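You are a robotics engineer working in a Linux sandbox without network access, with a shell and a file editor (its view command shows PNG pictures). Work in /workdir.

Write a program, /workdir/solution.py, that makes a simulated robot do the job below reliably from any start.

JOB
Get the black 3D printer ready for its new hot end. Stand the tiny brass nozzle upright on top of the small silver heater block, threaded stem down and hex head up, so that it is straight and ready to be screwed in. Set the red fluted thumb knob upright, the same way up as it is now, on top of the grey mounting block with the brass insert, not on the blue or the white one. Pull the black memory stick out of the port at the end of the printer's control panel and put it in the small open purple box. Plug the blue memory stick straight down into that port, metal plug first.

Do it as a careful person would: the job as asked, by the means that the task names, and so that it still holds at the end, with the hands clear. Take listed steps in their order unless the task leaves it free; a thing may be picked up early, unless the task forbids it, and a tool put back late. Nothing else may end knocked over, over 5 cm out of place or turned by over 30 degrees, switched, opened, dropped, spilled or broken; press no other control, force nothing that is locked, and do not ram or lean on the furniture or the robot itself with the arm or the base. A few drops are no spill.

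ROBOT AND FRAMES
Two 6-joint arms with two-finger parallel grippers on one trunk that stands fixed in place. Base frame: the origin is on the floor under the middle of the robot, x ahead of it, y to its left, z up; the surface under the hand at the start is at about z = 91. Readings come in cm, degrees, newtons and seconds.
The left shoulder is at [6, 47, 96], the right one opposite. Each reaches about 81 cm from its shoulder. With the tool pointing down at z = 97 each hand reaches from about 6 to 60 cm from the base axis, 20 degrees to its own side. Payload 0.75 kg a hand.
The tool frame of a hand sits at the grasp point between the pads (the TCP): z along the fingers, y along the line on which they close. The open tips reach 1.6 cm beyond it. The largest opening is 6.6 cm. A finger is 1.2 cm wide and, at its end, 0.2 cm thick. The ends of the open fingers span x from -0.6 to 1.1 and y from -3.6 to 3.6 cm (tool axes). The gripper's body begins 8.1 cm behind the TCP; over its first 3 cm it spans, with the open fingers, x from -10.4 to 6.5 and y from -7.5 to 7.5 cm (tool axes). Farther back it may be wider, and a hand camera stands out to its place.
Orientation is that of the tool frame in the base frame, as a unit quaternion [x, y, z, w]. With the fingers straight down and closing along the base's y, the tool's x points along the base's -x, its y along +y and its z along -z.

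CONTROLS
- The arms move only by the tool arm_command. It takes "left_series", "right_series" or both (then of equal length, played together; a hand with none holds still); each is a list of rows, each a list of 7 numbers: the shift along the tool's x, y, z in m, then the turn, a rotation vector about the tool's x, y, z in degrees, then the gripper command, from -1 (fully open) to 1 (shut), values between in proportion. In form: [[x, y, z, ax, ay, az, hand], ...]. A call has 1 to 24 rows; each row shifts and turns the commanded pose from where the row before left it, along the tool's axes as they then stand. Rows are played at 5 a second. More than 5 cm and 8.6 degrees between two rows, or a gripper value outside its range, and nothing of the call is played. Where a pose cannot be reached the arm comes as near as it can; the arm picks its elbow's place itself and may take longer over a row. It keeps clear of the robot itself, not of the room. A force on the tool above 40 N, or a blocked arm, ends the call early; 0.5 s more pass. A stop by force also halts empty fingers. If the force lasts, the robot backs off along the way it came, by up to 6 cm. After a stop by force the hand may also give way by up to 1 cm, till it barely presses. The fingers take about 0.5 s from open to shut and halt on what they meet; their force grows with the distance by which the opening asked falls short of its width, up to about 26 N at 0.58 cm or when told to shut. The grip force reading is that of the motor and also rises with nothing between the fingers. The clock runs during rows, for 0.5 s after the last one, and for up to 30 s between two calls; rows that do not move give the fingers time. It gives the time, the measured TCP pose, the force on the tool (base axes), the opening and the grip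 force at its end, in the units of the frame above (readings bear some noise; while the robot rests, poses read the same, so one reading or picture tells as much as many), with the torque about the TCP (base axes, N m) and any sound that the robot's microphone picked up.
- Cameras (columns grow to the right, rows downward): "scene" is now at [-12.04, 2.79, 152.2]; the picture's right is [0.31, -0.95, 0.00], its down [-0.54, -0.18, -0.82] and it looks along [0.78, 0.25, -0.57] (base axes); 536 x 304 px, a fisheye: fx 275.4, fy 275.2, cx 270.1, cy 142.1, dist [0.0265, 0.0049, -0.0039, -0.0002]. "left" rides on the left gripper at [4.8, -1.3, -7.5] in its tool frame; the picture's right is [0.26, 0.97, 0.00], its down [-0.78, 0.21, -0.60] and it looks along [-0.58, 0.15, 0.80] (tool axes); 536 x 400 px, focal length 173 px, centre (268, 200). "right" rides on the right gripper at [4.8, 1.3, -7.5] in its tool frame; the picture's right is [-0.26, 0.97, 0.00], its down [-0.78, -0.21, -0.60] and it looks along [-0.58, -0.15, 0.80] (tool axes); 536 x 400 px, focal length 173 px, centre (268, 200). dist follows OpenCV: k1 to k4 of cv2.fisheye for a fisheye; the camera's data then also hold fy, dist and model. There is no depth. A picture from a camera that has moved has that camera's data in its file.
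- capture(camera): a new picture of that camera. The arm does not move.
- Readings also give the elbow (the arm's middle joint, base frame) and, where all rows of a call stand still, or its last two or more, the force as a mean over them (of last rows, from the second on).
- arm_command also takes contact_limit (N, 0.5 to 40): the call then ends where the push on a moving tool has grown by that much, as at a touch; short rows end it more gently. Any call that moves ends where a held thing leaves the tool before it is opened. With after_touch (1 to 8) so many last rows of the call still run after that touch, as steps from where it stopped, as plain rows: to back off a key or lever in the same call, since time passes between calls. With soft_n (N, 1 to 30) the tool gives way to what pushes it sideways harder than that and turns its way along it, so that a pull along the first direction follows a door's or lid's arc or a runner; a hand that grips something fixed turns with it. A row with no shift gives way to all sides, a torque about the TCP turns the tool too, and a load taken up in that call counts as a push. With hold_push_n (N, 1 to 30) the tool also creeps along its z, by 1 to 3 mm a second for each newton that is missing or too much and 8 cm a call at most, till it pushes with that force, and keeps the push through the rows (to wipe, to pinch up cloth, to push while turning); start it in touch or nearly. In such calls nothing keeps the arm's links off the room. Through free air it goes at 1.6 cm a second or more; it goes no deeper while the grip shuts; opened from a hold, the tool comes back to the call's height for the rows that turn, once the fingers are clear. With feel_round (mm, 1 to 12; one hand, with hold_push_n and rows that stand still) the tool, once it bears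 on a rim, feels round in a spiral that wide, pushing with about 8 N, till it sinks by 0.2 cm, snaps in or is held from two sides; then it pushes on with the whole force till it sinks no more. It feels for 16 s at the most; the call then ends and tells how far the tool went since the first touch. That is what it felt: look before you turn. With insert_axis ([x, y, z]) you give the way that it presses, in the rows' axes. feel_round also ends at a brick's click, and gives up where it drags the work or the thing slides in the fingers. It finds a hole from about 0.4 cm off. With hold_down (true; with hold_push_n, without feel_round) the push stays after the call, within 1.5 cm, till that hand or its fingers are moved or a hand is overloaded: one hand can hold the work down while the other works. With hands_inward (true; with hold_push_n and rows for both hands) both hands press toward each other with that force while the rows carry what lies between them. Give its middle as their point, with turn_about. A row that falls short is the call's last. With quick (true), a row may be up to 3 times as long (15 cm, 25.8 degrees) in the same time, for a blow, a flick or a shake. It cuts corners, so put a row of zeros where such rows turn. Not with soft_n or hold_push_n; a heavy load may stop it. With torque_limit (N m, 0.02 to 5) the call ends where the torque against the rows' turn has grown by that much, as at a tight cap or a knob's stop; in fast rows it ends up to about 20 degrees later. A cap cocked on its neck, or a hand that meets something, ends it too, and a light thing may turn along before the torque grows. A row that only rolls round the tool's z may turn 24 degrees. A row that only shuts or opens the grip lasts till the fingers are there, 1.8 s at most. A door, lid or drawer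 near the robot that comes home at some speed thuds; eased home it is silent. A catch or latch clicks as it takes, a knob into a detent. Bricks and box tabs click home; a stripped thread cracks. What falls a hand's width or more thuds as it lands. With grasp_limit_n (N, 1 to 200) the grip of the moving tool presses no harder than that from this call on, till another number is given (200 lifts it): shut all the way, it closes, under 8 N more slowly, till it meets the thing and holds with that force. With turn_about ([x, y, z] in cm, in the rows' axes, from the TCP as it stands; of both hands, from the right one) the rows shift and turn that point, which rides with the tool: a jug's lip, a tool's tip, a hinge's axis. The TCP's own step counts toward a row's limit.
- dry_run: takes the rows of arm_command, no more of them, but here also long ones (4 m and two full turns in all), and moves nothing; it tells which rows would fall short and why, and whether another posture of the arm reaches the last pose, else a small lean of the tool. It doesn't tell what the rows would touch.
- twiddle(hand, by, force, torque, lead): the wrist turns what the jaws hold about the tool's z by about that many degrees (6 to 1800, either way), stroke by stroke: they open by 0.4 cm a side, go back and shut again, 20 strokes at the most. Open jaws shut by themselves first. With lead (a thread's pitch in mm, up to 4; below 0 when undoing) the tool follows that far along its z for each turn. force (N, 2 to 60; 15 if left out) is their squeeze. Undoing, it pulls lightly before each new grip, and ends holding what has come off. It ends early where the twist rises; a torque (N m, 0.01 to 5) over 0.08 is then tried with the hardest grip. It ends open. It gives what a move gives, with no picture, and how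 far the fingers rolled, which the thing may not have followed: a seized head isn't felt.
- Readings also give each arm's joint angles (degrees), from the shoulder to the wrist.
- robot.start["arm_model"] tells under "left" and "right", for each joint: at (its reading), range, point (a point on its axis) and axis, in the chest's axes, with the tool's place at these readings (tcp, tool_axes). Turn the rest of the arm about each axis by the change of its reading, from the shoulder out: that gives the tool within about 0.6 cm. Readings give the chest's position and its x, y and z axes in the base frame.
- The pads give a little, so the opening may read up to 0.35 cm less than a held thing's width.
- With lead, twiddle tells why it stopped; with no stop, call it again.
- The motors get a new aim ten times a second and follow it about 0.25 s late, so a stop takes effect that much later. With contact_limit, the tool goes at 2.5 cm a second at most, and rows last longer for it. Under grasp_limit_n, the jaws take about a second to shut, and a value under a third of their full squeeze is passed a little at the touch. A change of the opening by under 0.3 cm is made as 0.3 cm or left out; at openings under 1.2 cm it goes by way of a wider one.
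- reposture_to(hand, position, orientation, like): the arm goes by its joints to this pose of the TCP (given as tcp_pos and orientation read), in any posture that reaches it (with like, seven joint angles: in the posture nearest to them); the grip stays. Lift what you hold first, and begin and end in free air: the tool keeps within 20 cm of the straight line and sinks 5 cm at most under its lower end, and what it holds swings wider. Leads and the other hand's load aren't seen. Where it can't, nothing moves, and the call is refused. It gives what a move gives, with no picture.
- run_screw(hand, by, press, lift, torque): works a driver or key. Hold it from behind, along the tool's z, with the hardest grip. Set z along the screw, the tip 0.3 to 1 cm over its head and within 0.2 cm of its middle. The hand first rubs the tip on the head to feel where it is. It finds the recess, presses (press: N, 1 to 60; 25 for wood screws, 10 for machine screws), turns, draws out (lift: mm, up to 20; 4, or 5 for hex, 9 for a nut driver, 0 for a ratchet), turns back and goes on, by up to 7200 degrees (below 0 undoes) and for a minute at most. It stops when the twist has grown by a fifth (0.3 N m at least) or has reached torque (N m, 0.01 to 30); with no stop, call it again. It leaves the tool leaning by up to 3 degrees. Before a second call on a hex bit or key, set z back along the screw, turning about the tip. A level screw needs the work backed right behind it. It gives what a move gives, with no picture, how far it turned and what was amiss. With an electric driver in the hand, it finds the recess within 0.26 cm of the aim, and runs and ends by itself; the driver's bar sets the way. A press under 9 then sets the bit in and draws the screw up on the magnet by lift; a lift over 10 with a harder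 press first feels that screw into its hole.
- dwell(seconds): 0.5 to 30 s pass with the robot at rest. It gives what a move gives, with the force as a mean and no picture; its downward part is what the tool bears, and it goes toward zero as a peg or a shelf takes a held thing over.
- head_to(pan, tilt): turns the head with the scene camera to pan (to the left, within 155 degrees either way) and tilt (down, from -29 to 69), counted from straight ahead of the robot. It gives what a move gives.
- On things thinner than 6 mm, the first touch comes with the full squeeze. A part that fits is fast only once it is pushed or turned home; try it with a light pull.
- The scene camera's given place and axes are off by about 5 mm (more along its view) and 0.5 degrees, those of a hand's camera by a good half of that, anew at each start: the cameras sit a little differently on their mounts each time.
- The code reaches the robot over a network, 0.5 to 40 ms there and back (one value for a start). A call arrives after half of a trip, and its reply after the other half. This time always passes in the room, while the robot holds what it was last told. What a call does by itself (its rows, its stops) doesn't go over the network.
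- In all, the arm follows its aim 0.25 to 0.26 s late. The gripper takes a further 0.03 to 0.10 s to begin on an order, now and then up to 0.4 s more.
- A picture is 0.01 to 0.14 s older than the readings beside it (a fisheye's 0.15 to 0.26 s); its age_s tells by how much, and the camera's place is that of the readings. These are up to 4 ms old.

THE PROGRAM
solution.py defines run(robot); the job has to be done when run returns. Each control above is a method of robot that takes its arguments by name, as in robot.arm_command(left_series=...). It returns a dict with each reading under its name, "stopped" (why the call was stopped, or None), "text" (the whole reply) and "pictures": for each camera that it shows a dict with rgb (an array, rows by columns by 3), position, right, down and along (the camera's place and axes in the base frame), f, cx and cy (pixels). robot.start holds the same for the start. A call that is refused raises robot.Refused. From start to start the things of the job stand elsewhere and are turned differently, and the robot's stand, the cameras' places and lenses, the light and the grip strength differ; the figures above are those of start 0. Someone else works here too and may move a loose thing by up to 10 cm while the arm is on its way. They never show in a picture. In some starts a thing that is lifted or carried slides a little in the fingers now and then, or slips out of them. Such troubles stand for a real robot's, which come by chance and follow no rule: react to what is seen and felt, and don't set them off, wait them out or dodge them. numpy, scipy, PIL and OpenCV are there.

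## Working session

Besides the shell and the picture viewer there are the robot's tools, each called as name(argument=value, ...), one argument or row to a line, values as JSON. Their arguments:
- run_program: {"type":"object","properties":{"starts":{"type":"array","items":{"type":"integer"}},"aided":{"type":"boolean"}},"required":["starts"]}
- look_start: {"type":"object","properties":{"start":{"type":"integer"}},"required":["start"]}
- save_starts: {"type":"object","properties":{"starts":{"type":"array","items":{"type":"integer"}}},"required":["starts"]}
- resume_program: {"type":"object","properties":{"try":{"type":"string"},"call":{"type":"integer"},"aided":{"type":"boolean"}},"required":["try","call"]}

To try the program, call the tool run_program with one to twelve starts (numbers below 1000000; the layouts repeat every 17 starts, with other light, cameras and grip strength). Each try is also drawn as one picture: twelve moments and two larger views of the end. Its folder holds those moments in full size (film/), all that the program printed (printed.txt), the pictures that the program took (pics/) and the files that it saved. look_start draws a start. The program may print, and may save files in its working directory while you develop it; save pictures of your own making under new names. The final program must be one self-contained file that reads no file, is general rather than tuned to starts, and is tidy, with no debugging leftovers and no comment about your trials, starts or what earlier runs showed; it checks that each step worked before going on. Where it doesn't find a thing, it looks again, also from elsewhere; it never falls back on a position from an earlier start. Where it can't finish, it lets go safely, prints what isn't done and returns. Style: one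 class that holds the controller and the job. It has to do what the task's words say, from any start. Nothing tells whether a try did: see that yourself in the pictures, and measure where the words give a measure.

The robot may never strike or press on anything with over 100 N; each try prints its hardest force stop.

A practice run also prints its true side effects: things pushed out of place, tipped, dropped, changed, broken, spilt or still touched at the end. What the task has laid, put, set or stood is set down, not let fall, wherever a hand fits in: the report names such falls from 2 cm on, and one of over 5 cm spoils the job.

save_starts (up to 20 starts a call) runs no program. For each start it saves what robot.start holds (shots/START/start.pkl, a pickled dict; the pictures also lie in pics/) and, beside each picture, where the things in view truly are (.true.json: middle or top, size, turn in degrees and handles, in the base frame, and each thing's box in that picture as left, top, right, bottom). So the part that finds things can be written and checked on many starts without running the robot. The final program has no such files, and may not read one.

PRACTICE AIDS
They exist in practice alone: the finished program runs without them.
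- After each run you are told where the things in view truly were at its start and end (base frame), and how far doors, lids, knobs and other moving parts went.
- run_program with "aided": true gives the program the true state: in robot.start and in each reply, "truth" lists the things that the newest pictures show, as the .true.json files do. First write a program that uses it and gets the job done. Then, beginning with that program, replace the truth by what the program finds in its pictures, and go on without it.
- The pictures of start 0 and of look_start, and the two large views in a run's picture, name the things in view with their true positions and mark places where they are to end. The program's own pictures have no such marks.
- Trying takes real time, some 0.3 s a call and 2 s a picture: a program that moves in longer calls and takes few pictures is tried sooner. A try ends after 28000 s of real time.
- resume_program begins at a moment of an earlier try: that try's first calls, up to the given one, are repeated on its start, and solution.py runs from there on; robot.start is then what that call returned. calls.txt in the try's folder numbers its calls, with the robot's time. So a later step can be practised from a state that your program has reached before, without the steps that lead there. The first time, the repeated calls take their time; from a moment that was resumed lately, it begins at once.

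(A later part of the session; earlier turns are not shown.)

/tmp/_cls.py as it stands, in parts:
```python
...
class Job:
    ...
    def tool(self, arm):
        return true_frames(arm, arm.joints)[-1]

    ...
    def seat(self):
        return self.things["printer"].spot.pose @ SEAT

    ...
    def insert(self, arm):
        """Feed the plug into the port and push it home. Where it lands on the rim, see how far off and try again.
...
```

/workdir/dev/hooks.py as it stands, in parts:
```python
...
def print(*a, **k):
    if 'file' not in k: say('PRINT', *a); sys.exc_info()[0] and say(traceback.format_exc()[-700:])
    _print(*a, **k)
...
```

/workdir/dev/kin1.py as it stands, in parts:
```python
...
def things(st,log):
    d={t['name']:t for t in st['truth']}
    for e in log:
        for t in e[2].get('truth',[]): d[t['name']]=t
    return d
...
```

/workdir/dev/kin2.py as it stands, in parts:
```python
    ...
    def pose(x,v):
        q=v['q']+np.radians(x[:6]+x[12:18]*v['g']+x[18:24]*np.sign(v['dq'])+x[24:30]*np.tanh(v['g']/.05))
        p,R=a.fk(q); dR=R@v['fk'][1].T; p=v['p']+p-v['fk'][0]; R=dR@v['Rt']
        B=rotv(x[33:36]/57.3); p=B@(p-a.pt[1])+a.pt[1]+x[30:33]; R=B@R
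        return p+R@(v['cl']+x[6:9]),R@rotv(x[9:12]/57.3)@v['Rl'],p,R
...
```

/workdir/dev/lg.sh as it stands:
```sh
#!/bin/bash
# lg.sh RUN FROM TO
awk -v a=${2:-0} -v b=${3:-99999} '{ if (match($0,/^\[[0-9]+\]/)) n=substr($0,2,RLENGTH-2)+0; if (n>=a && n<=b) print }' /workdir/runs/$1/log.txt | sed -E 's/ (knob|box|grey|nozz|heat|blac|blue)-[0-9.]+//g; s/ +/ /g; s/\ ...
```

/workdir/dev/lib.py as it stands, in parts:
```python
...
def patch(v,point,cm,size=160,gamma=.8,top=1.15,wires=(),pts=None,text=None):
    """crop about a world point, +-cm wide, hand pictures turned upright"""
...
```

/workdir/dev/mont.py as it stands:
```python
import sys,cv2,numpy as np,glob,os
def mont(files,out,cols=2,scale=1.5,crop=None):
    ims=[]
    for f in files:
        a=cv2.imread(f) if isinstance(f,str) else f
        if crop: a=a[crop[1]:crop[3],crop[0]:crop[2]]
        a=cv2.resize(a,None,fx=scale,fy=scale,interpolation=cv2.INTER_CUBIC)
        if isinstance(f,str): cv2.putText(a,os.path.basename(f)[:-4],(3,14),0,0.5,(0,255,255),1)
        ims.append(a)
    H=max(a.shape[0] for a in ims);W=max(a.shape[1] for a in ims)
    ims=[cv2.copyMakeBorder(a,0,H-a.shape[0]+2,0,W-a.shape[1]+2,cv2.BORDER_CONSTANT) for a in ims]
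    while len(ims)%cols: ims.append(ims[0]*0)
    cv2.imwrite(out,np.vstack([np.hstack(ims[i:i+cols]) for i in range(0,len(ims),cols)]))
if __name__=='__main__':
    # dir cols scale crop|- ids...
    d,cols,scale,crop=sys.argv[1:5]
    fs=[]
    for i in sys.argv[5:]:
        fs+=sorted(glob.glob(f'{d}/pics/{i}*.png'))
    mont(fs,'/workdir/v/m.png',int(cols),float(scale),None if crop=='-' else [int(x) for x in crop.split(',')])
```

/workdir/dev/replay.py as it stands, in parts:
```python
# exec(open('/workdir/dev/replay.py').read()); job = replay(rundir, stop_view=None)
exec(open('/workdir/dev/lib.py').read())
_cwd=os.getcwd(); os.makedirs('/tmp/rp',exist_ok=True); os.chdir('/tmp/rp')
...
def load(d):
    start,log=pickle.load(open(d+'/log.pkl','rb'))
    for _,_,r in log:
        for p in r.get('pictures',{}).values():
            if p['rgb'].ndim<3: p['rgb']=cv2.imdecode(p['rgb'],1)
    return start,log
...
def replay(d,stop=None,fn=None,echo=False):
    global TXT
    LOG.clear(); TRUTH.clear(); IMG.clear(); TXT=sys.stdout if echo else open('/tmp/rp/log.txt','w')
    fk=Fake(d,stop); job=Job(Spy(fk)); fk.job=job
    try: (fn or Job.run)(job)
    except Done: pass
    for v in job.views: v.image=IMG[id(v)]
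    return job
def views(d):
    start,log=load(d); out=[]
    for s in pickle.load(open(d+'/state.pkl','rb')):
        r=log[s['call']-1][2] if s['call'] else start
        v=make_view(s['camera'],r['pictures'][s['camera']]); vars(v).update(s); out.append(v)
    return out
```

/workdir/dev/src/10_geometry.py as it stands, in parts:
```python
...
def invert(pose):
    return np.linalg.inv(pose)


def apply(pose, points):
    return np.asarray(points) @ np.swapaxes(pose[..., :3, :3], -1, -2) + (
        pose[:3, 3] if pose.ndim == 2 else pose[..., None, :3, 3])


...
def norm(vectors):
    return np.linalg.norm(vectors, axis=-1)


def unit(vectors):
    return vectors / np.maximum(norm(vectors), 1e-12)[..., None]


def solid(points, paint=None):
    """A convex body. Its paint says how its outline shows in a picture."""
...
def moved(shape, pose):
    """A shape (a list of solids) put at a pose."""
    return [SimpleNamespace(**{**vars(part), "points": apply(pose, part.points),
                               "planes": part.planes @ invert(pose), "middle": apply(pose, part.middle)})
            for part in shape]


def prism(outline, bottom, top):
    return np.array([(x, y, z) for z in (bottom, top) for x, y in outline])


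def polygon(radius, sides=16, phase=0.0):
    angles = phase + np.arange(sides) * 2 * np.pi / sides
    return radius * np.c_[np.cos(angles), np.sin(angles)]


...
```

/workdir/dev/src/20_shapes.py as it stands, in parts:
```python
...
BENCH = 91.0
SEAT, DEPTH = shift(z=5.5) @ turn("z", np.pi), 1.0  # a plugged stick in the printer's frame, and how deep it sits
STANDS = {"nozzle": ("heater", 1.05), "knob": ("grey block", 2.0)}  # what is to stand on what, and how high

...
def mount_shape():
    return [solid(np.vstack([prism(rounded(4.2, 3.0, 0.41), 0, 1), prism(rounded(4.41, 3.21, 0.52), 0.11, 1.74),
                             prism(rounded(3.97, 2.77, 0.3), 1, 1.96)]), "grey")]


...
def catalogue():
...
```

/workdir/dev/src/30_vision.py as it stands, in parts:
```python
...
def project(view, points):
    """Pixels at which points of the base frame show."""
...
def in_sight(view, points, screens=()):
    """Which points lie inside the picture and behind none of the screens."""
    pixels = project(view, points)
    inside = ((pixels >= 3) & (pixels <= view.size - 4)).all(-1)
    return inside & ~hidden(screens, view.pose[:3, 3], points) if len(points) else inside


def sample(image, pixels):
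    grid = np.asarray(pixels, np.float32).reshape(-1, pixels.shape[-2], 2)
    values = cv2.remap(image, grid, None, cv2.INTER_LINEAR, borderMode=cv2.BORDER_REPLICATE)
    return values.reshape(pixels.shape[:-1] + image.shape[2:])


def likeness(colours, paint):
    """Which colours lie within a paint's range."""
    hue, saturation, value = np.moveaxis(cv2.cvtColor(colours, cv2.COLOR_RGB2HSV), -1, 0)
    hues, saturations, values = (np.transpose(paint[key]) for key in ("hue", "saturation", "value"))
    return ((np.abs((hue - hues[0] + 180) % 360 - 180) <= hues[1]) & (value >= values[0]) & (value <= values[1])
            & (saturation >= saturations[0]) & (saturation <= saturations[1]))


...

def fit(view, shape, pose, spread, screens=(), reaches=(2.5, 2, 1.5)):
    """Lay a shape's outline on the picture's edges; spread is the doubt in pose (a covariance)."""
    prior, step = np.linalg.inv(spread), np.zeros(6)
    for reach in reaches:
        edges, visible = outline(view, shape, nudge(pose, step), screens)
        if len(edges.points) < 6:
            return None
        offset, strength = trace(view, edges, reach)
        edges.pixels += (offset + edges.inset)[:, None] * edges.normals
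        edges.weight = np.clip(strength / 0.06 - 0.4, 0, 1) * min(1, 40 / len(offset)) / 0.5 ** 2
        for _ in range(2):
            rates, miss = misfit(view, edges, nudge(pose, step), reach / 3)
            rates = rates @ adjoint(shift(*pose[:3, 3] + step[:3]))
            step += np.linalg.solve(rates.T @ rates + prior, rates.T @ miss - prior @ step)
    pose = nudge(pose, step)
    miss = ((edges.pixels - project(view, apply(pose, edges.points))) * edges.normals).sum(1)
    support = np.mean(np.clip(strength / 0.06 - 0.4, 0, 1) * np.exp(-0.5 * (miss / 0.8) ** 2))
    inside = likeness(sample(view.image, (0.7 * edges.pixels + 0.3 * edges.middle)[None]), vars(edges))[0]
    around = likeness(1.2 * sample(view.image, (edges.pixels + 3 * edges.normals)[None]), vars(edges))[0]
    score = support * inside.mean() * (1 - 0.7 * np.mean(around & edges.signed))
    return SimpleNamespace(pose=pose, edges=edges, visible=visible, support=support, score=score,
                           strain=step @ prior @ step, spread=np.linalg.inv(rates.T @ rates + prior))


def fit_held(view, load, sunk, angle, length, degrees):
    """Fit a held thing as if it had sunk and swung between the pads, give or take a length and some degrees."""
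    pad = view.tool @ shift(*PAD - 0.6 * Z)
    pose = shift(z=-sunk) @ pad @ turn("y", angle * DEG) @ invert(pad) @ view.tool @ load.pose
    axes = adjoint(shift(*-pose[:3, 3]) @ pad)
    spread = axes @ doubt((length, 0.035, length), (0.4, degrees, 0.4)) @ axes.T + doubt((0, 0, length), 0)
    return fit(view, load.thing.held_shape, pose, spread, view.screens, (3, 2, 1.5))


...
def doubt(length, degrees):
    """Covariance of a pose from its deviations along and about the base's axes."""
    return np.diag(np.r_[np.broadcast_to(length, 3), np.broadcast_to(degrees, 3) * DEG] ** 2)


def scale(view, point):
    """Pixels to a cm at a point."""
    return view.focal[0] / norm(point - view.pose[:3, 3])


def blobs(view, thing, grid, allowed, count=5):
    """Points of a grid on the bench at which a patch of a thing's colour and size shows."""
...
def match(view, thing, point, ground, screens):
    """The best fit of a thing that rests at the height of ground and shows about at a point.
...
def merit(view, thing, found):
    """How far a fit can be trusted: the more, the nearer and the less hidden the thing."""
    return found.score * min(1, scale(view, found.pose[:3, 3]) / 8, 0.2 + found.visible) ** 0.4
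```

```bash
cd /workdir && cat dev/lib.py; cat > /tmp/t2.py <<'E'
exec(open('/workdir/dev/replay.py').read())
import re,sys
sys.path.insert(0,'/workdir/dev'); from mont import mont
ims=[]
for run in ('018_start43','018_start46','017_start28'):
    d='/workdir/runs/'+run; L=open(d+'/log.txt').read(); V=views(d)
    for m in re.finditer(r'\[(\d+)\] plugged at',L):
        v=next(v for v in V if v.call==int(m.group(1))); seat=v.things['printer']@SEAT
        c=project(v,apply(seat,(0,0,2.8))).astype(int)
        a=np.clip(v.image*200,0,255).astype(np.uint8)[max(c[1]-45,0):c[1]+45,c[0]-40:c[0]+40,::-1].copy()
        ims.append(a); print(run,v.call,unit(seat[:3,3]+3*Z-v.pose[:3,3]).round(2),scale(v,seat[:3,3]).round(1))
mont(ims,'/workdir/v/m.png',5,4)
E
python3 /tmp/t2.py
```

```text
import glob,os,pickle,sys,json,time
for _f in sorted(glob.glob('/workdir/dev/src/*.py')):
    if os.path.basename(_f)<'50': exec(compile(open(_f).read(),_f,'exec'))
_cls=[f for f in sorted(glob.glob('/workdir/dev/src/*.py')) if os.path.basename(f)>='50']
if _cls:
    open('/tmp/_cls.py','w').write(''.join(open(f).read() for f in _cls)); exec(compile(open('/tmp/_cls.py').read(),'/tmp/_cls.py','exec'))
np.set_printoptions(linewidth=200,suppress=True,precision=2)
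sys.path.insert(0,'/workdir/dev')
from mont import mont
def tool(r,h): return frame(Rotation.from_quat(r[h+'_orientation']).as_matrix(),r[h+'_tcp_pos'])
def canvas(v,k=2.,gamma=.7,top=1.15):
    return cv2.resize(((np.clip(v.image/top,0,1))**gamma*255).astype(np.uint8)[:,:,::-1],None,fx=k,fy=k,interpolation=cv2.INTER_CUBIC)
def wire(b,v,shape,pose,k,col=(0,255,0),org=(0,0)):
    eye=apply(invert(pose),v.pose[:3,3])
    for p in shape:
        f=(p.planes@np.r_[eye,1]>0)[p.faces]; sharp=np.prod(p.planes[p.faces,:3],1).sum(1)<.75
        for e in p.points[p.ends[(f[:,0]!=f[:,1])|(f.all(1)&sharp)]]:
            s=apply(pose,np.linspace(e[0],e[1],12)); s=s[(s-v.pose[:3,3])@v.pose[:3,2]>.5]
            if len(s)>1:
                u=np.clip((project(v,s)-org+.5)*k-.5,-2e4,2e4); cv2.polylines(b,[(u*16).astype(np.int32)],False,col,1,cv2.LINE_AA,4)
def dots(b,px,k,col=(0,0,255),org=(0,0)):
    for u in px-np.array(org): cv2.circle(b,(int((u[0]+.5)*k),int((u[1]+.5)*k)),1,col,-1)
def patch(v,point,cm,size=160,gamma=.8,top=1.15,wires=(),pts=None,text=None):
    """crop about a world point, +-cm wide, hand pictures turned upright"""
    point=np.asarray(point,float); c=project(v,point); r=cm*norm(project(v,point+v.pose[:3,0]*.1)-c)/.1; k=size/2/r; org=c-r+.5
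    M=np.array([[k,0,(.5-org[0])*k-.5],[0,k,(.5-org[1])*k-.5]])
    b=cv2.warpAffine(v.image,M,(size,size),flags=cv2.INTER_CUBIC); b=(np.clip(b/top,0,1)**gamma*255).astype(np.uint8)[:,:,::-1].copy()
    for w in wires: wire(b,v,w[0],w[1],k,w[2] if len(w)>2 else (0,255,0),org)
    if pts is not None: dots(b,pts,k,org=org)
    if v.camera!='scene' and v.pose[2,1]>0: b=b[::-1,::-1].copy()
    if text: cv2.putText(b,text,(2,11),0,.38,(255,0,255),1)
    return b
NAMES={'brass nozzle':'nozzle','heater block':'heater','red fluted knob':'knob','grey mounting block':'mount','purple project box':'box','blue memory stick':'blue','black memory stick':'black','printer one stick port':'printer'}
def truth_pose(t):
    n=NAMES[t['name']]
    if n=='printer': return shift(*t['top'][:2],BENCH)
    P=shift(*t['centre'])@turn('z',t['yaw']*DEG)
    if n=='blue' and t['tilt']>45: return shift(*t['centre'][:2],91.45)@turn('z',t['yaw']*DEG)@turn('x',np.pi/2)@shift(z=-2.6)
    P[2,3]=t['foot_top_z'][0]; return P
018_start43 192 [ 0.48  0.28 -0.83] 8.5
018_start43 202 [ 0.49  0.3  -0.82] 8.6
018_start43 272 [ 0.49  0.29 -0.82] 8.5
018_start43 316 [ 0.49  0.3  -0.82] 8.5
018_start46 213 [ 0.54  0.22 -0.82] 8.7
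018_start46 225 [ 0.85 -0.33 -0.41] 9.2
017_start28 168 [ 0.69  0.07 -0.72] 8.5
017_start28 176 [ 0.69  0.07 -0.72] 8.5
017_start28 219 [ 0.7   0.07 -0.71] 8.5
```

View /workdir/v/m.png

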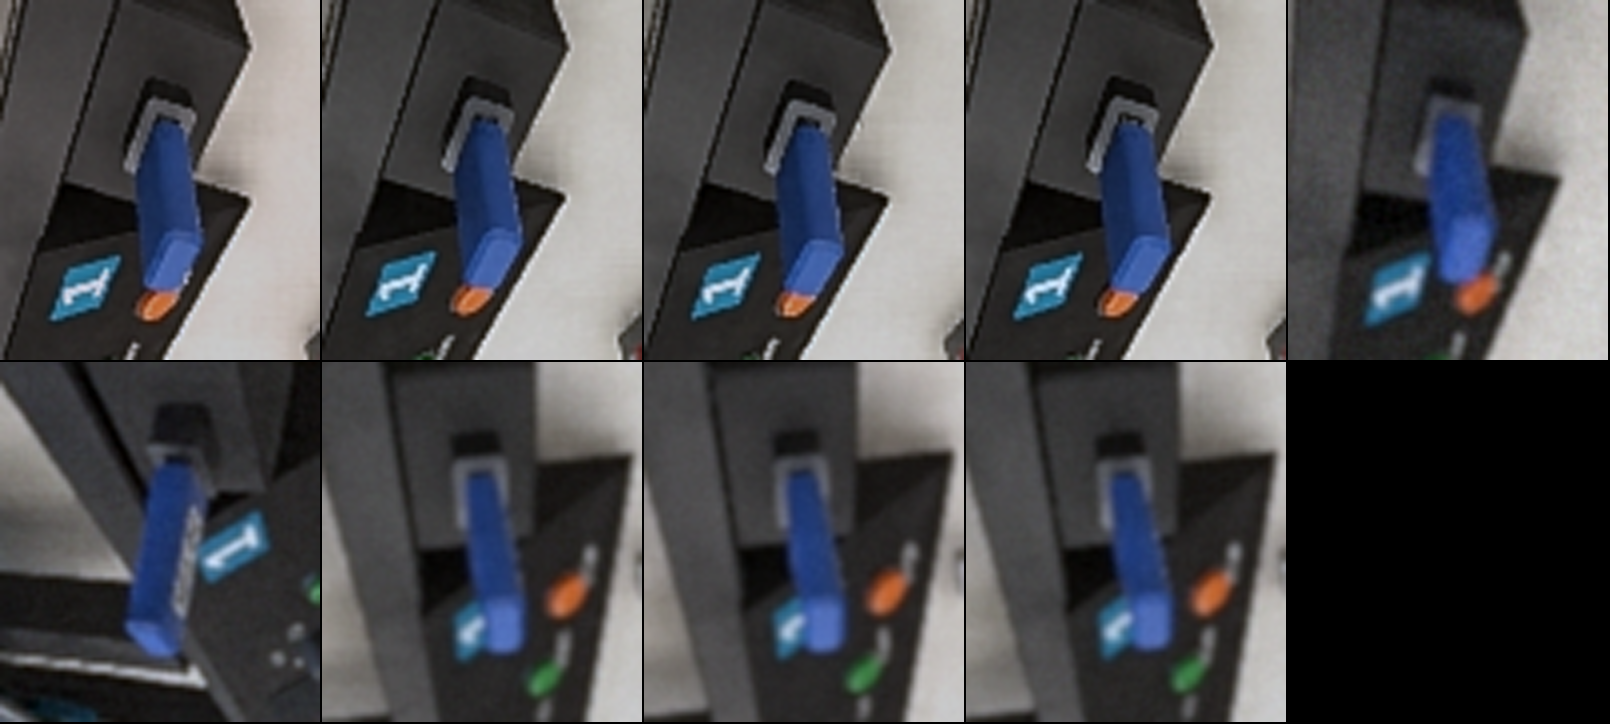

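```bash
cd /workdir && W=200 dev/lg.sh 018_start50 0 48 | grep view; cat > /tmp/t3.py <<'E'
exec(open('/workdir/dev/replay.py').read())
ims=[]
d='/workdir/runs/018_start50'; V=views(d); T=catalogue()['grey block']
P=next(v for v in V if v.call==136).things['grey block']
for v in V:
    if v.call>150 or v.camera=='scene': continue
    m=apply(P,T.centre)
    if in_sight(v,m[None])[0] and unit(m-v.pose[:3,3])@v.pose[:3,2]>.45 and scale(v,m)>4.5:
        f=fit(v,T.shape,P,doubt(.2,2),v.screens)
        ims.append(patch(v,m,4.5,200,gamma=1,wires=[(T.shape,P)] if 0 else [],pts=f and f.edges.pixels,text='%d s%.2f u%.2f v%.2f k%.0f'%(v.call,f.score,f.support,f.visible,scale(v,m)) if f else str(v.call)))
mont(ims,'/workdir/v/m.png',7,1.2); print(len(ims))
E
python3 /tmp/t3.py
```

```text
[0] view scene prin*0.58[-0.25 0.97] knob*0.70[-0.7 1.4 -0.] box*0.69[-0.57 0.87 0.] blue*0.59[-0.68 1.56 0.05] nozz*0.61 heat*0.57[-0.47 1.2 0.05]
[0] view left F prin-0.58 knob*0.77[-0.52 0.35 -0.] box*0.70[-0.49 -0.08 -0.] blue*0.59[-0.54 0.44 0.05] grey*0.46[0.03 0.52 0.] heat*0.57[-0.39 0.15 0.05]
[0] view right prin-0.58 box*0.70[-0.18 0.2 -0.]
[4] view scene prin*0.61[0.06 0.32] knob*0.77[-0.23 0.65 0.] box*0.70[-0.13 0.25 -0.] blue*0.59[-0.28 0.76 0.05] grey*0.46[0.23 0.86 -0.] heat*0.57[-0.09 0.51 0.05]
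[6] view right prin*0.75[-0.33 0.35] knob*0.78[-0.4 0.61 0.01] blue*0.64[-0.37 0.65 0.03] grey*0.55[-0.12 0.72 0.01] nozz*0.89[-0.37 0.46 -0.] heat*0.74[-0.36 0.47 0.05]
[8] view right prin*0.80[-0.45 0.11] knob*0.78[-0.46 0.35 0.01] blue*0.68[-0.42 0.38 0.04] grey*0.55[-0.22 0.4 0.] nozz*0.89[-0.45 0.22 -0.] heat*0.74[-0.44 0.21 0.05]
[11] view left prin*0.80[-0.38 0.02] box*0.76[-0.44 -0. 0.01] grey*0.55[-0.15 0.23 0.] heat*0.74[-0.36 0.11 0.04]
[13] view left prin-0.80 knob*0.91[-0.45 0.16 0.02] blue*0.70[-0.41 0.17 0.04] grey*0.55[-0.28 0.17 0.01] nozz*0.89[-0.45 0.08 -0.] heat*0.74[-0.42 0.08 0.04]
[15] view left F prin*0.80[-0.56 -0.08] grey*0.64[-0.53 0.04 0.01] nozz*0.89[-0.57 0.01 -0.01]
[17] view left prin*0.87[-0.54 -0.09] box*0.76[-0.55 -0.12 0.01] heat*0.74[-0.52 -0.01 0.04]
[19] view left prin-0.87 blue*0.71[-0.52 0.04 0.04] heat*0.74[-0.51 -0. 0.04]
[21] view left prin*0.87[-0.54 -0.09] nozz*0.89[-0.53 -0.01 -0.01] heat*0.75[-0.5 -0. 0.03]
[24] view left prin-0.87 nozz*0.97[-0.53 -0.02 -0.01] heat*0.75[-0.5 -0.01 0.03]
[26] view left F prin-0.87 nozz*0.97[-0.54 -0.02 -0.01] heat*0.75[-0.5 -0.02 0.03]
[33] view left prin-0.87 heat*0.75[-0.51 -0.01 0.03]
[35] view left prin-0.87 heat*0.61[-0.52 -0.02 0.04]
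[38] view left prin-0.87 box*0.76[-0.56 -0.12 0.02] heat*0.63[-0.48 -0.01 0.04]
[40] view left prin*0.90[-0.53 -0.11] blue*0.76[-0.49 0.02 0.05] heat*0.70[-0.49 -0.04 0.03]
[42] view left prin-0.90 box*0.76[-0.55 -0.15 0.02] heat*0.70[-0.47 -0.04 0.02]
[44] view left prin-0.90 heat*0.74[-0.47 -0.03 0.02]
[46] view left prin-0.90 heat*0.74[-0.47 -0.03 0.02]
33
```

View /workdir/v/m.png

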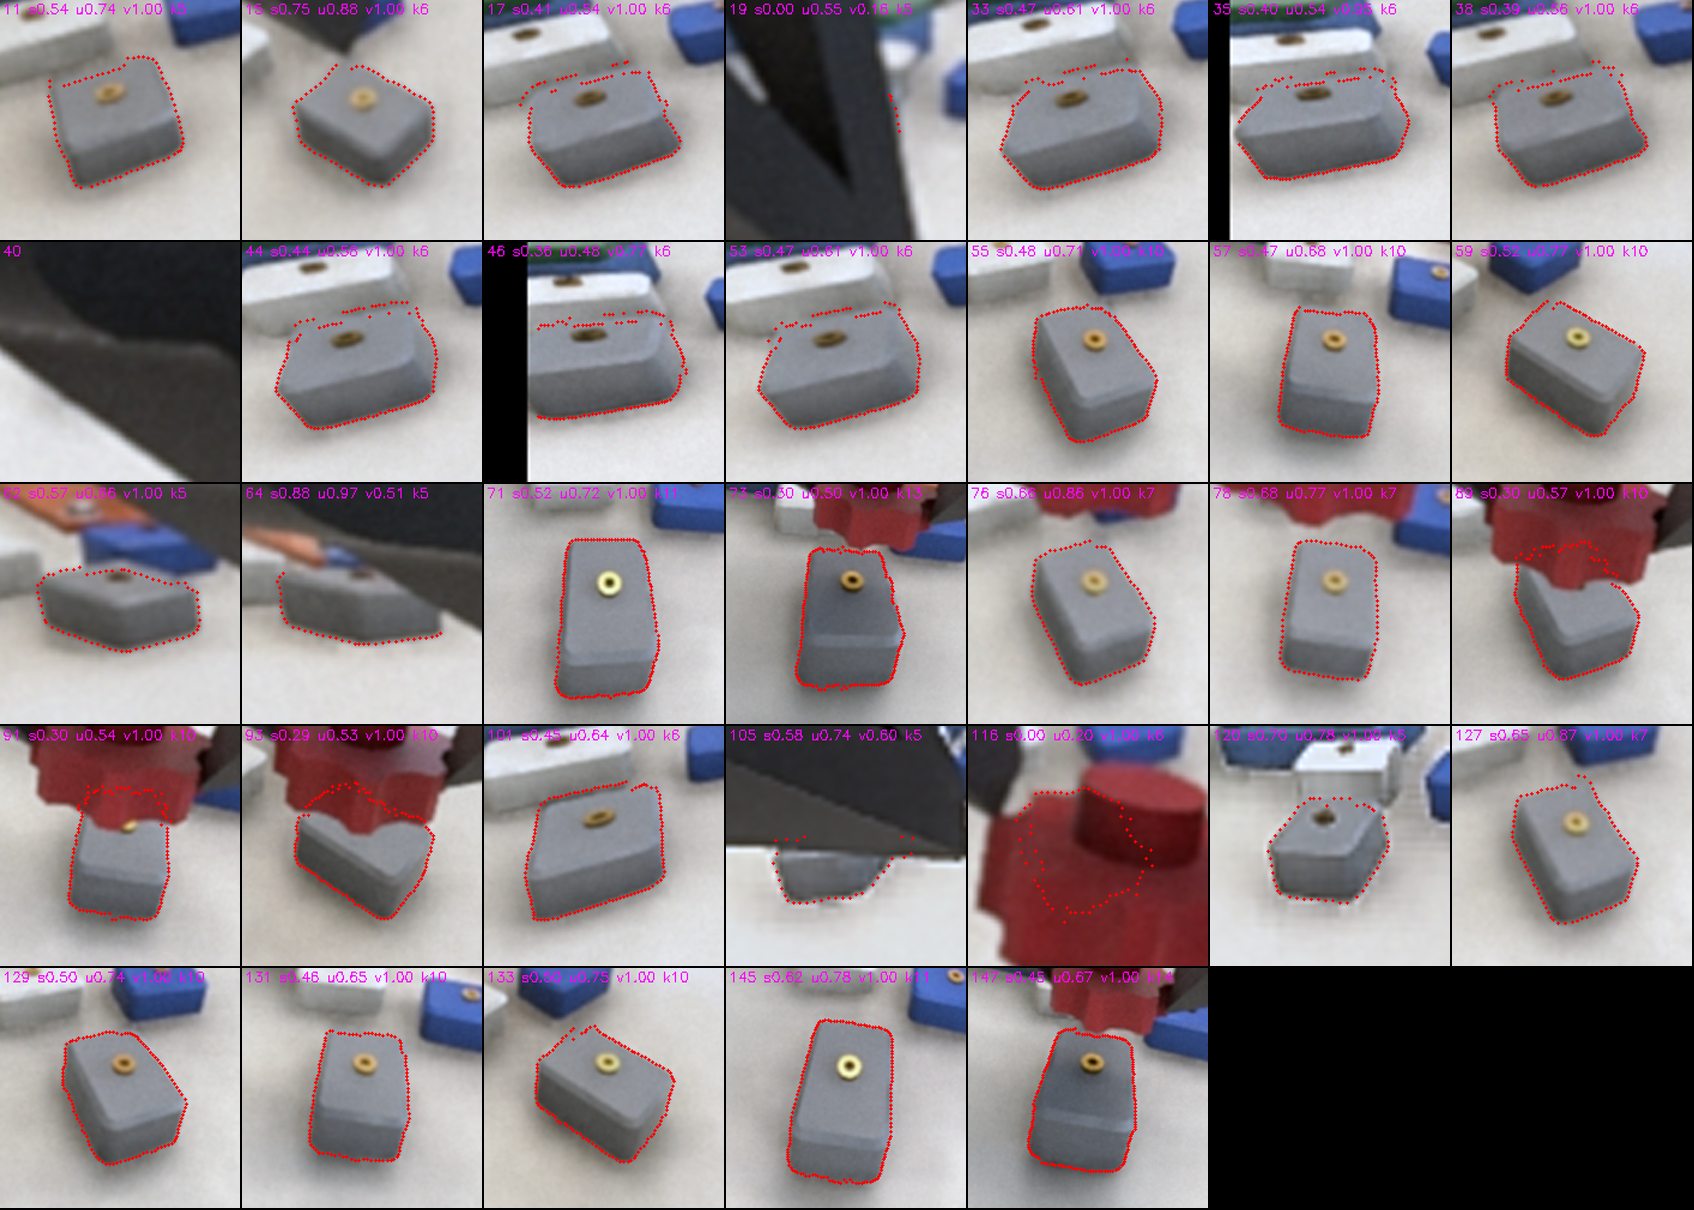

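```bash
cd /workdir && cat > dev/score_set.py <<'E'
# builds /tmp/set.pkl: true and false candidates of grey block and heater in logged views
exec(open('/workdir/dev/replay.py').read())
C=catalogue(); out=[]
grid=np.stack(np.meshgrid(np.arange(15, 85, 0.25), np.arange(-70, 70, 0.25), BENCH, indexing="ij"), -1)[:, :, 0]
for d in sorted(glob.glob('/workdir/runs/017*')+glob.glob('/workdir/runs/018*')):
    V=views(d); last=V[-1].things
    x,y,_=np.moveaxis(apply(invert(last['printer']),grid),-1,0)
    allowed=(((y > -1.5) & (x < 4)) | (y > 5.5) | (x < -6)) & np.any([norm(grid-(6,s,96))<76 for s in(47,-47)],0)
    for k,v in enumerate(V):
        if v.camera=='scene' or k<3: continue
        poses=dict(v.things)
        if v.load: poses[v.load[0]]=v.tool@v.load[1]
        for n in ('grey block','heater'):
            T=C[n]; t=v.truth.get(n)
            if not t or n not in last: continue
            P=last[n].copy()
            if n in v.things and norm(v.things[n][:3,3]-P[:3,3])<.5: P=v.things[n]
            if norm(P[:2,3]-t['centre'][:2])>1.2: continue
            scr=v.screens+[p for m,Q in poses.items() if m!=n for p in moved(C[m].body,Q)]
            m=apply(P,T.centre)
            if unit(m-v.pose[:3,3])@v.pose[:3,2]>.45 and scale(v,m)>5.5:
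                f=fit(v,T.shape,P,doubt(.15,1.5),scr)
                if f and f.visible>.6: out.append((d,k,n,True,f.pose))
            if k%3==0:
                for p in blobs(v,T,grid,allowed):
                    if norm((p-m)[:2])>3.5 and scale(v,p)>4.5:
                        f=match(v,T,p,BENCH,scr)
                        if f and f.support>.35: out.append((d,k,n,False,f.pose))
    print(d,len(out),flush=True)
pickle.dump(out,open('/tmp/set.pkl','wb'))
E
time python3 dev/score_set.py | tail -3
```

```text
/workdir/runs/018_start49 964
/workdir/runs/018_start50 1051
/workdir/runs/018_start51 1104
real	2m35.904s
user	2m34.736s
sys	0m0.896s
```

```bash
cd /workdir && cat > dev/score_crop.py <<'E'
exec(open('/workdir/dev/replay.py').read())
C=catalogue(); S=pickle.load(open('/tmp/set.pkl','rb')); out=[]; last=None
for d,k,n,ok,P in S:
    if d!=last: V=views(d); last=d
    v=SimpleNamespace(**vars(V[k])); poses=dict(v.things)
    if v.load: poses[v.load[0]]=v.tool@v.load[1]
    v.scr=v.screens+[p for m,Q in poses.items() if m!=n for p in moved(C[m].body,Q)]
    c=project(v,apply(P,C[n].centre)); o=np.clip(c-70,0,v.size-140).astype(int)
    v.image=v.image[o[1]:o[1]+140,o[0]:o[0]+140].copy(); v.centre=v.centre-o; v.size=np.array((140,140)); v.truth=None
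    out.append((d[14:],v,n,ok,P))
pickle.dump(out,open('/tmp/set2.pkl','wb'))
E
python3 dev/score_crop.py; cat > dev/score_eval.py <<'E'
exec(open('/workdir/dev/lib.py').read())
C=catalogue(); S=pickle.load(open('/tmp/set2.pkl','rb'))
for name in sys.argv[1:]:
    R=[]
    for d,v,n,ok,P in S:
        if n!=name: continue
        f=fit(v,C[n].shape,P,doubt(.15,1.5),v.scr)
        if f: R.append((ok,f.score,f.support,merit(v,C[n],f),d,v,f))
    T=sorted([r for r in R if r[0]],key=lambda r:r[1]); F=sorted([r for r in R if not r[0]],key=lambda r:-r[1])
    print(name,len(T),len(F),'true pct 2,5,10,25,50,75',np.percentile([r[1] for r in T],[2,5,10,25,50,75]),'false top',np.array([r[1] for r in F[:12]]))
    near=[r for r in T if scale(r[5],r[6].pose[:3,3])>8 and r[6].visible>.8]; print(' near',len(near),np.percentile([r[1] for r in near],[2,5,10,25,50,75]))
    pic=lambda r:patch(r[5],apply(r[6].pose,C[name].centre),2.3*C[name].reach,180,gamma=1,pts=r[6].edges.pixels,text='%s/%d %.2f u%.2f'%(r[4][-2:],r[5].call,r[1],r[2]))
    mont([pic(r) for r in near[:27]+F[:18]],'/workdir/v/m_%s.png'%name[:4],9,1)
E
python3 dev/score_eval.py "grey block" heater
```

```text
grey block 349 103 true pct 2,5,10,25,50,75 [0.33 0.37 0.47 0.57 0.68 0.78] false top [0.85 0.79 0.78 0.69 0.69 0.63 0.62 0.61 0.6  0.6  0.59 0.58]
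 near 104 [0.39 0.47 0.49 0.54 0.62 0.68]
heater 439 196 true pct 2,5,10,25,50,75 [0.54 0.59 0.62 0.68 0.73 0.78] false top [0.98 0.98 0.97 0.97 0.96 0.86 0.85 0.83 0.83 0.79 0.79 0.78]
 near 232 [0.52 0.58 0.62 0.66 0.71 0.75]
```

View /workdir/v/m_grey.png

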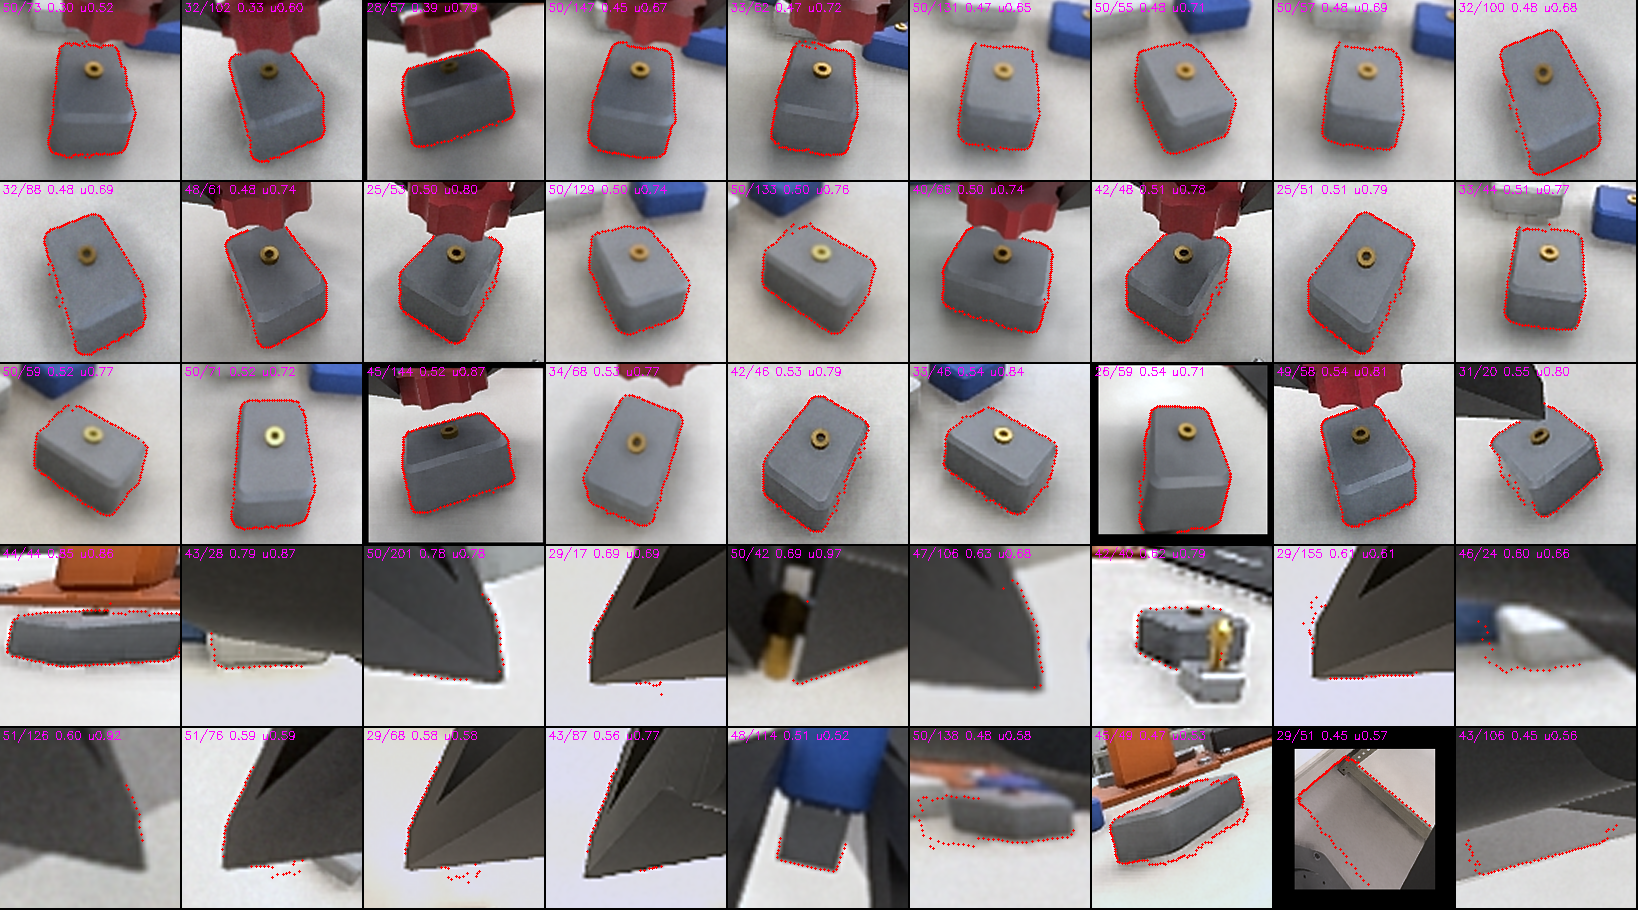

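View /workdir/v/m_heat.png

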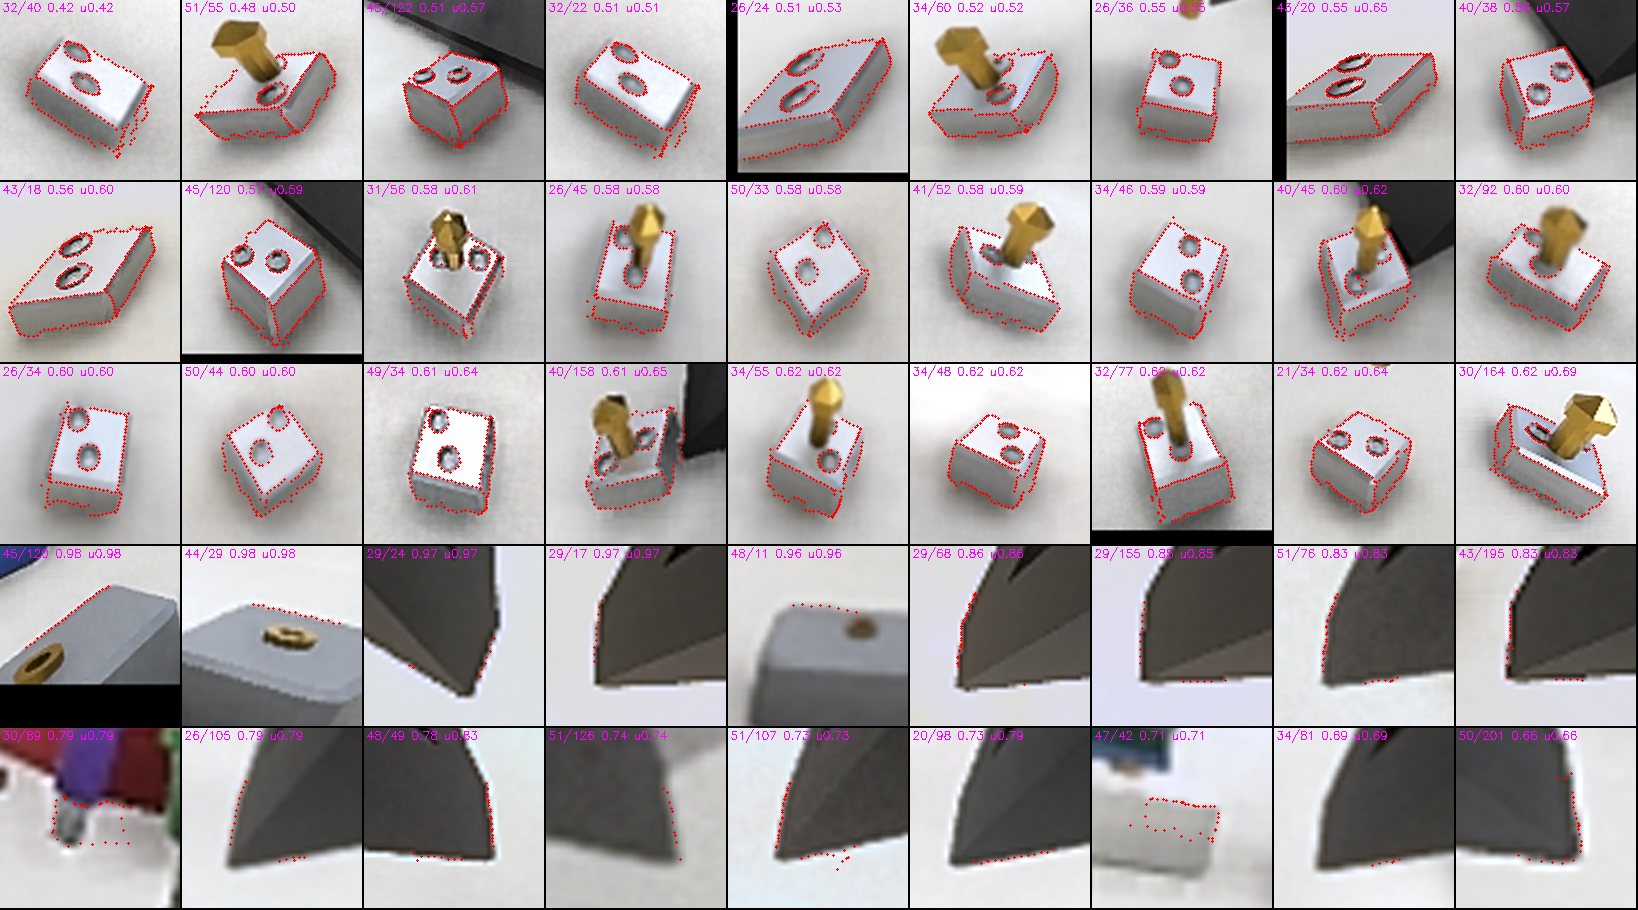

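```bash
cd /workdir && cat > /tmp/t4.py <<'E'
exec(open('/workdir/dev/lib.py').read())
import inspect
C=catalogue(); S=pickle.load(open('/tmp/set2.pkl','rb'))
src=open('/workdir/dev/src/30_vision.py').read(); src=src[src.index('def fit(view'):src.index('def fit_held')]
def ev(tag,code,shapes={}):
    exec(code,globals())
    for name in ('grey block','heater'):
        R=[]
        for d,v,n,ok,P in S:
            if n!=name: continue
            f=fit(v,shapes.get(n,C[n].shape),P,doubt(.15,1.5),v.scr)
            if f and f.visible>.45 and (ok or n=='heater' or norm(P[:2,3]-v.things.get(n,np.eye(4))[:2,3])>0): R.append((ok,f.score,merit(v,C[n],f),scale(v,P[:3,3])>8 and f.visible>.8,d[-2:],v.call))
        T=np.array([r[1] for r in R if r[0]]); N=np.array([r[1] for r in R if r[0] and r[3]]); F=sorted([r for r in R if not r[0]],key=lambda r:-r[2])
        print('%-14s %-6s all'%(tag,name[:6]),np.percentile(T,[2,10,50]),'near',np.percentile(N,[2,10,50,75]),'false',' '.join('%.2f(%s/%d)'%(r[2],r[4],r[5]) for r in F[:5]),'%.2f'%F[15][2])
ev('base',src)
a=src.replace("strength / 0.06","strength / 0.04"); ev('0.04',a)
b=src.replace("edges.pixels + 3 * edges.normals","1.3 * edges.pixels - 0.3 * edges.middle + 2 * edges.normals"); ev('far ring',b)
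c=b.replace("strength / 0.06","strength / 0.04"); ev('both',c)
g=b.replace("""    support = np.mean(np.clip(strength / 0.06""","""    ring = sample(view.image, (1.3 * edges.pixels - 0.3 * edges.middle + 2 * edges.normals)[None])
    light = np.clip(np.median(ring.mean(2)), 0.6, 1)
    strength = strength / light
    support = np.mean(np.clip(strength / 0.06""").replace("likeness(1.2 * sample","likeness(1.2 / light * sample"); ev('light',g)
ev('light.05',g.replace("strength / 0.06","strength / 0.05"))
ev('light.04',g.replace("strength / 0.06","strength / 0.04"))
ins=mount_shape()+[solid(prism(polygon(0.42,12),1.97,2.06),'brass')]
ev('light+ins',g,{'grey block':ins})
E
python3 /tmp/t4.py
```

```text
base           grey b all [0.33 0.47 0.68] near [0.39 0.49 0.62 0.68] false 0.70(44/44) 0.52(29/155) 0.51(42/40) 0.51(51/76) 0.49(29/68) 0.31
base           heater all [0.54 0.62 0.73] near [0.52 0.62 0.71 0.75] false 0.63(30/89) 0.60(47/42) 0.57(46/24) 0.53(50/201) 0.52(45/18) 0.43
0.04           grey b all [0.35 0.49 0.7 ] near [0.42 0.54 0.66 0.7 ] false 0.71(44/44) 0.52(29/155) 0.51(45/49) 0.51(42/40) 0.50(51/76) 0.34
0.04           heater all [0.57 0.66 0.75] near [0.57 0.65 0.73 0.77] false 0.67(30/89) 0.64(47/42) 0.58(46/24) 0.57(29/106) 0.57(29/17) 0.48
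far ring       grey b all [0.38 0.57 0.81] near [0.5  0.59 0.76 0.84] false 0.70(44/44) 0.54(42/40) 0.52(29/155) 0.51(51/76) 0.49(29/68) 0.31
far ring       heater all [0.54 0.62 0.73] near [0.52 0.62 0.71 0.75] false 0.63(30/89) 0.60(47/42) 0.57(46/24) 0.53(50/201) 0.52(45/18) 0.43
both           grey b all [0.44 0.6  0.82] near [0.53 0.64 0.8  0.89] false 0.71(44/44) 0.54(42/40) 0.52(29/155) 0.51(45/49) 0.50(51/76) 0.35
both           heater all [0.57 0.66 0.75] near [0.57 0.65 0.73 0.77] false 0.67(30/89) 0.64(47/42) 0.58(46/24) 0.57(29/106) 0.57(29/17) 0.48
light          grey b all [0.46 0.67 0.83] near [0.64 0.72 0.82 0.88] false 0.70(44/44) 0.54(42/40) 0.52(29/155) 0.51(51/76) 0.49(29/51) 0.33
light          heater all [0.56 0.64 0.74] near [0.55 0.63 0.72 0.76] false 0.66(30/89) 0.60(47/42) 0.57(46/24) 0.55(29/17) 0.54(29/106) 0.46
light.05       grey b all [0.47 0.68 0.84] near [0.65 0.74 0.84 0.89] false 0.70(44/44) 0.54(42/40) 0.52(29/155) 0.51(51/76) 0.50(45/49) 0.35
light.05       heater all [0.57 0.65 0.75] near [0.57 0.65 0.73 0.77] false 0.67(30/89) 0.62(47/42) 0.59(29/106) 0.58(29/17) 0.57(46/24) 0.49
light.04       grey b all [0.48 0.68 0.85] near [0.67 0.75 0.86 0.91] false 0.71(44/44) 0.54(42/40) 0.52(29/155) 0.51(45/49) 0.50(51/76) 0.37
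light.04       heater all [0.58 0.67 0.76] near [0.59 0.66 0.74 0.78] false 0.68(30/89) 0.64(47/42) 0.62(29/106) 0.61(29/17) 0.59(29/95) 0.51
light+ins      grey b all [0.48 0.67 0.82] near [0.59 0.71 0.81 0.85] false 0.60(44/44) 0.42(50/138) 0.38(45/49) 0.36(42/40) 0.33(42/86) 0.23
light+ins      heater all [0.56 0.64 0.74] near [0.55 0.63 0.72 0.76] false 0.66(30/89) 0.60(47/42) 0.57(46/24) 0.55(29/17) 0.54(29/106) 0.46
```

```bash
cd /workdir && cat > /tmp/t5.py <<'E'
exec(open('/workdir/dev/lib.py').read())
C=catalogue(); S=pickle.load(open('/tmp/set2.pkl','rb'))
ims=[]
for d,v,n,ok,P in S:
    if not ok and (d[-2:],v.call) in (('44',44),('45',49),('42',40),('50',138),('30',89),('47',42),('46',24)): 
        print(d,v.call,n,P[:3,3],v.things[n][:3,3] if n in v.things else None, v.things['printer'][:3,3])
E
python3 /tmp/t5.py; grep -n "\[4[0-9]\] view" runs/018_start44/log.txt | cut -c1-120; ls runs/018_start44/pics | grep png | tr '\n' ' '
```

```text
017_start30 89 grey block [68.35 20.25 90.86] [59.63  4.42 90.99] [45.67 -9.48 91.  ]
017_start30 89 heater [63.63 13.22 90.96] [41.93 12.84 91.  ] [45.67 -9.48 91.  ]
017_start30 89 heater [58.7  43.33 91.11] [41.93 12.84 91.  ] [45.67 -9.48 91.  ]
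017_start30 89 heater [64.57 19.67 90.85] [41.93 12.84 91.  ] [45.67 -9.48 91.  ]
018_start42 40 grey block [55.53 11.34 90.94] [55.43 10.85 90.99] [46.48 -9.36 91.  ]
018_start44 44 grey block [ 62.16 -16.43  91.18] [ 63.2  -16.13  91.  ] [ 46.04 -29.91  91.01]
018_start45 49 grey block [62.59 -6.47 91.14] [64.49 -6.62 90.99] [ 51.02 -24.58  91.01]
018_start46 24 grey block [70.57 21.63 90.99] [53.28 21.69 91.01] [45.88 -9.67 91.01]
018_start46 24 heater [46.32  6.86 90.98] [59.5  16.68 90.98] [45.88 -9.67 91.01]
018_start47 42 grey block [67.13 21.08 91.01] [59.73  4.5  91.  ] [45.83 -9.42 90.99]
018_start47 42 heater [65.04 14.64 90.92] [41.85 12.89 91.  ] [45.83 -9.42 90.99]
018_start47 42 heater [74.97 20.42 90.87] [41.85 12.89 91.  ] [45.83 -9.42 90.99]
018_start50 138 grey block [61.02 19.58 91.36] [64.  18.1 91. ] [45.62 -9.65 91.01]
018_start50 138 heater [43.   23.22 90.86] [47.25  2.11 90.96] [45.62 -9.65 91.01]
018_start50 138 heater [58.27 21.09 90.96] [47.25  2.11 90.96] [45.62 -9.65 91.01]
42:[42] view right F prin-0.82 knob*0.95[ 0.17 -0.09 -0.  ] box-0.78 blue-0.85 grey*0.85[ 0.26 -0.44  0.  ] nozz-0.95 he
43:[44] view right  prin-0.82 knob*0.95[ 0.2 -0.1 -0. ] box-0.78 blue-0.85 grey*0.85[ 0.3  -0.43  0.  ] nozz-0.95 heat-0
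000_left.png 000_right.png 000_scene.png 005_scene.png 008_right.png 010_right.png 015_left.png 017_left.png 020_left.png 025_right.png 028_right.png 035_right.png 037_right.png 050_right.png 054_right.png 056_right.png 066_right.png 068_right.png 075_right.png 079_right.png 094_right.png 096_right.png 106_right.png 110_right.png 115_left.png 118_left.png 121_left.png 126_left.png 132_left.png 133_right.png 136_left.png 137_right.png 150_right.png 152_right.png 169_right.png 175_right.png 177_right.png 179_right.png 182_right.png 184_right.png 
```

```bash
cd /workdir && python3 - <<'E'
s=open('/tmp/t4.py').read(); s=s[:s.index("ev('base'")].replace("for name in ('grey block','heater')","for name in ('grey block',)")
s+='''
g=src.replace("""    support = np.mean(np.clip(strength / 0.06""","""    ring = sample(view.image, (edges.pixels + 3 * edges.normals)[None])
    light = np.clip(np.median(ring.mean(2)), LO, 1)
    strength = strength / light
    support = np.mean(np.clip(strength / 0.06""").replace("likeness(1.2 * sample","likeness(1.2 / light * sample")
for lo in ('0.6','0.5'): ev('light'+lo,g.replace('LO',lo))
for r in (.36,.4,.44):
  for h in (2.04,2.1):
    ev('ins %.2f %.2f'%(r,h),g.replace('LO','0.5'),{'grey block':mount_shape()+[solid(prism(polygon(r,12),1.97,h),'brass')]})
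'''
open('/tmp/t4b.py','w').write(s)
E
python3 /tmp/t4b.py
```

```text
light0.6       grey b all [0.45 0.65 0.81] near [0.6  0.67 0.79 0.86] false 0.70(44/44) 0.52(29/155) 0.51(42/40) 0.51(51/76) 0.49(29/68) 0.34
light0.5       grey b all [0.45 0.66 0.81] near [0.6  0.67 0.79 0.86] false 0.70(44/44) 0.52(29/155) 0.51(42/40) 0.51(51/76) 0.49(29/68) 0.34
ins 0.36 2.04  grey b all [0.45 0.63 0.79] near [0.57 0.64 0.75 0.82] false 0.61(44/44) 0.42(50/138) 0.40(45/49) 0.38(42/40) 0.34(42/86) 0.25
ins 0.36 2.10  grey b all [0.45 0.64 0.8 ] near [0.57 0.65 0.76 0.83] false 0.61(44/44) 0.42(50/138) 0.38(45/49) 0.36(42/40) 0.34(42/86) 0.24
ins 0.40 2.04  grey b all [0.45 0.64 0.81] near [0.58 0.67 0.78 0.85] false 0.61(44/44) 0.42(50/138) 0.38(45/49) 0.38(42/40) 0.34(42/86) 0.24
ins 0.40 2.10  grey b all [0.45 0.66 0.81] near [0.59 0.67 0.8  0.86] false 0.60(44/44) 0.40(50/138) 0.38(45/49) 0.36(42/40) 0.34(42/86) 0.24
ins 0.44 2.04  grey b all [0.45 0.65 0.81] near [0.58 0.67 0.8  0.86] false 0.61(44/44) 0.42(50/138) 0.37(45/49) 0.34(42/86) 0.33(42/40) 0.23
ins 0.44 2.10  grey b all [0.45 0.66 0.82] near [0.6  0.68 0.82 0.87] false 0.59(44/44) 0.42(50/138) 0.37(45/49) 0.34(42/86) 0.34(42/40) 0.22
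```

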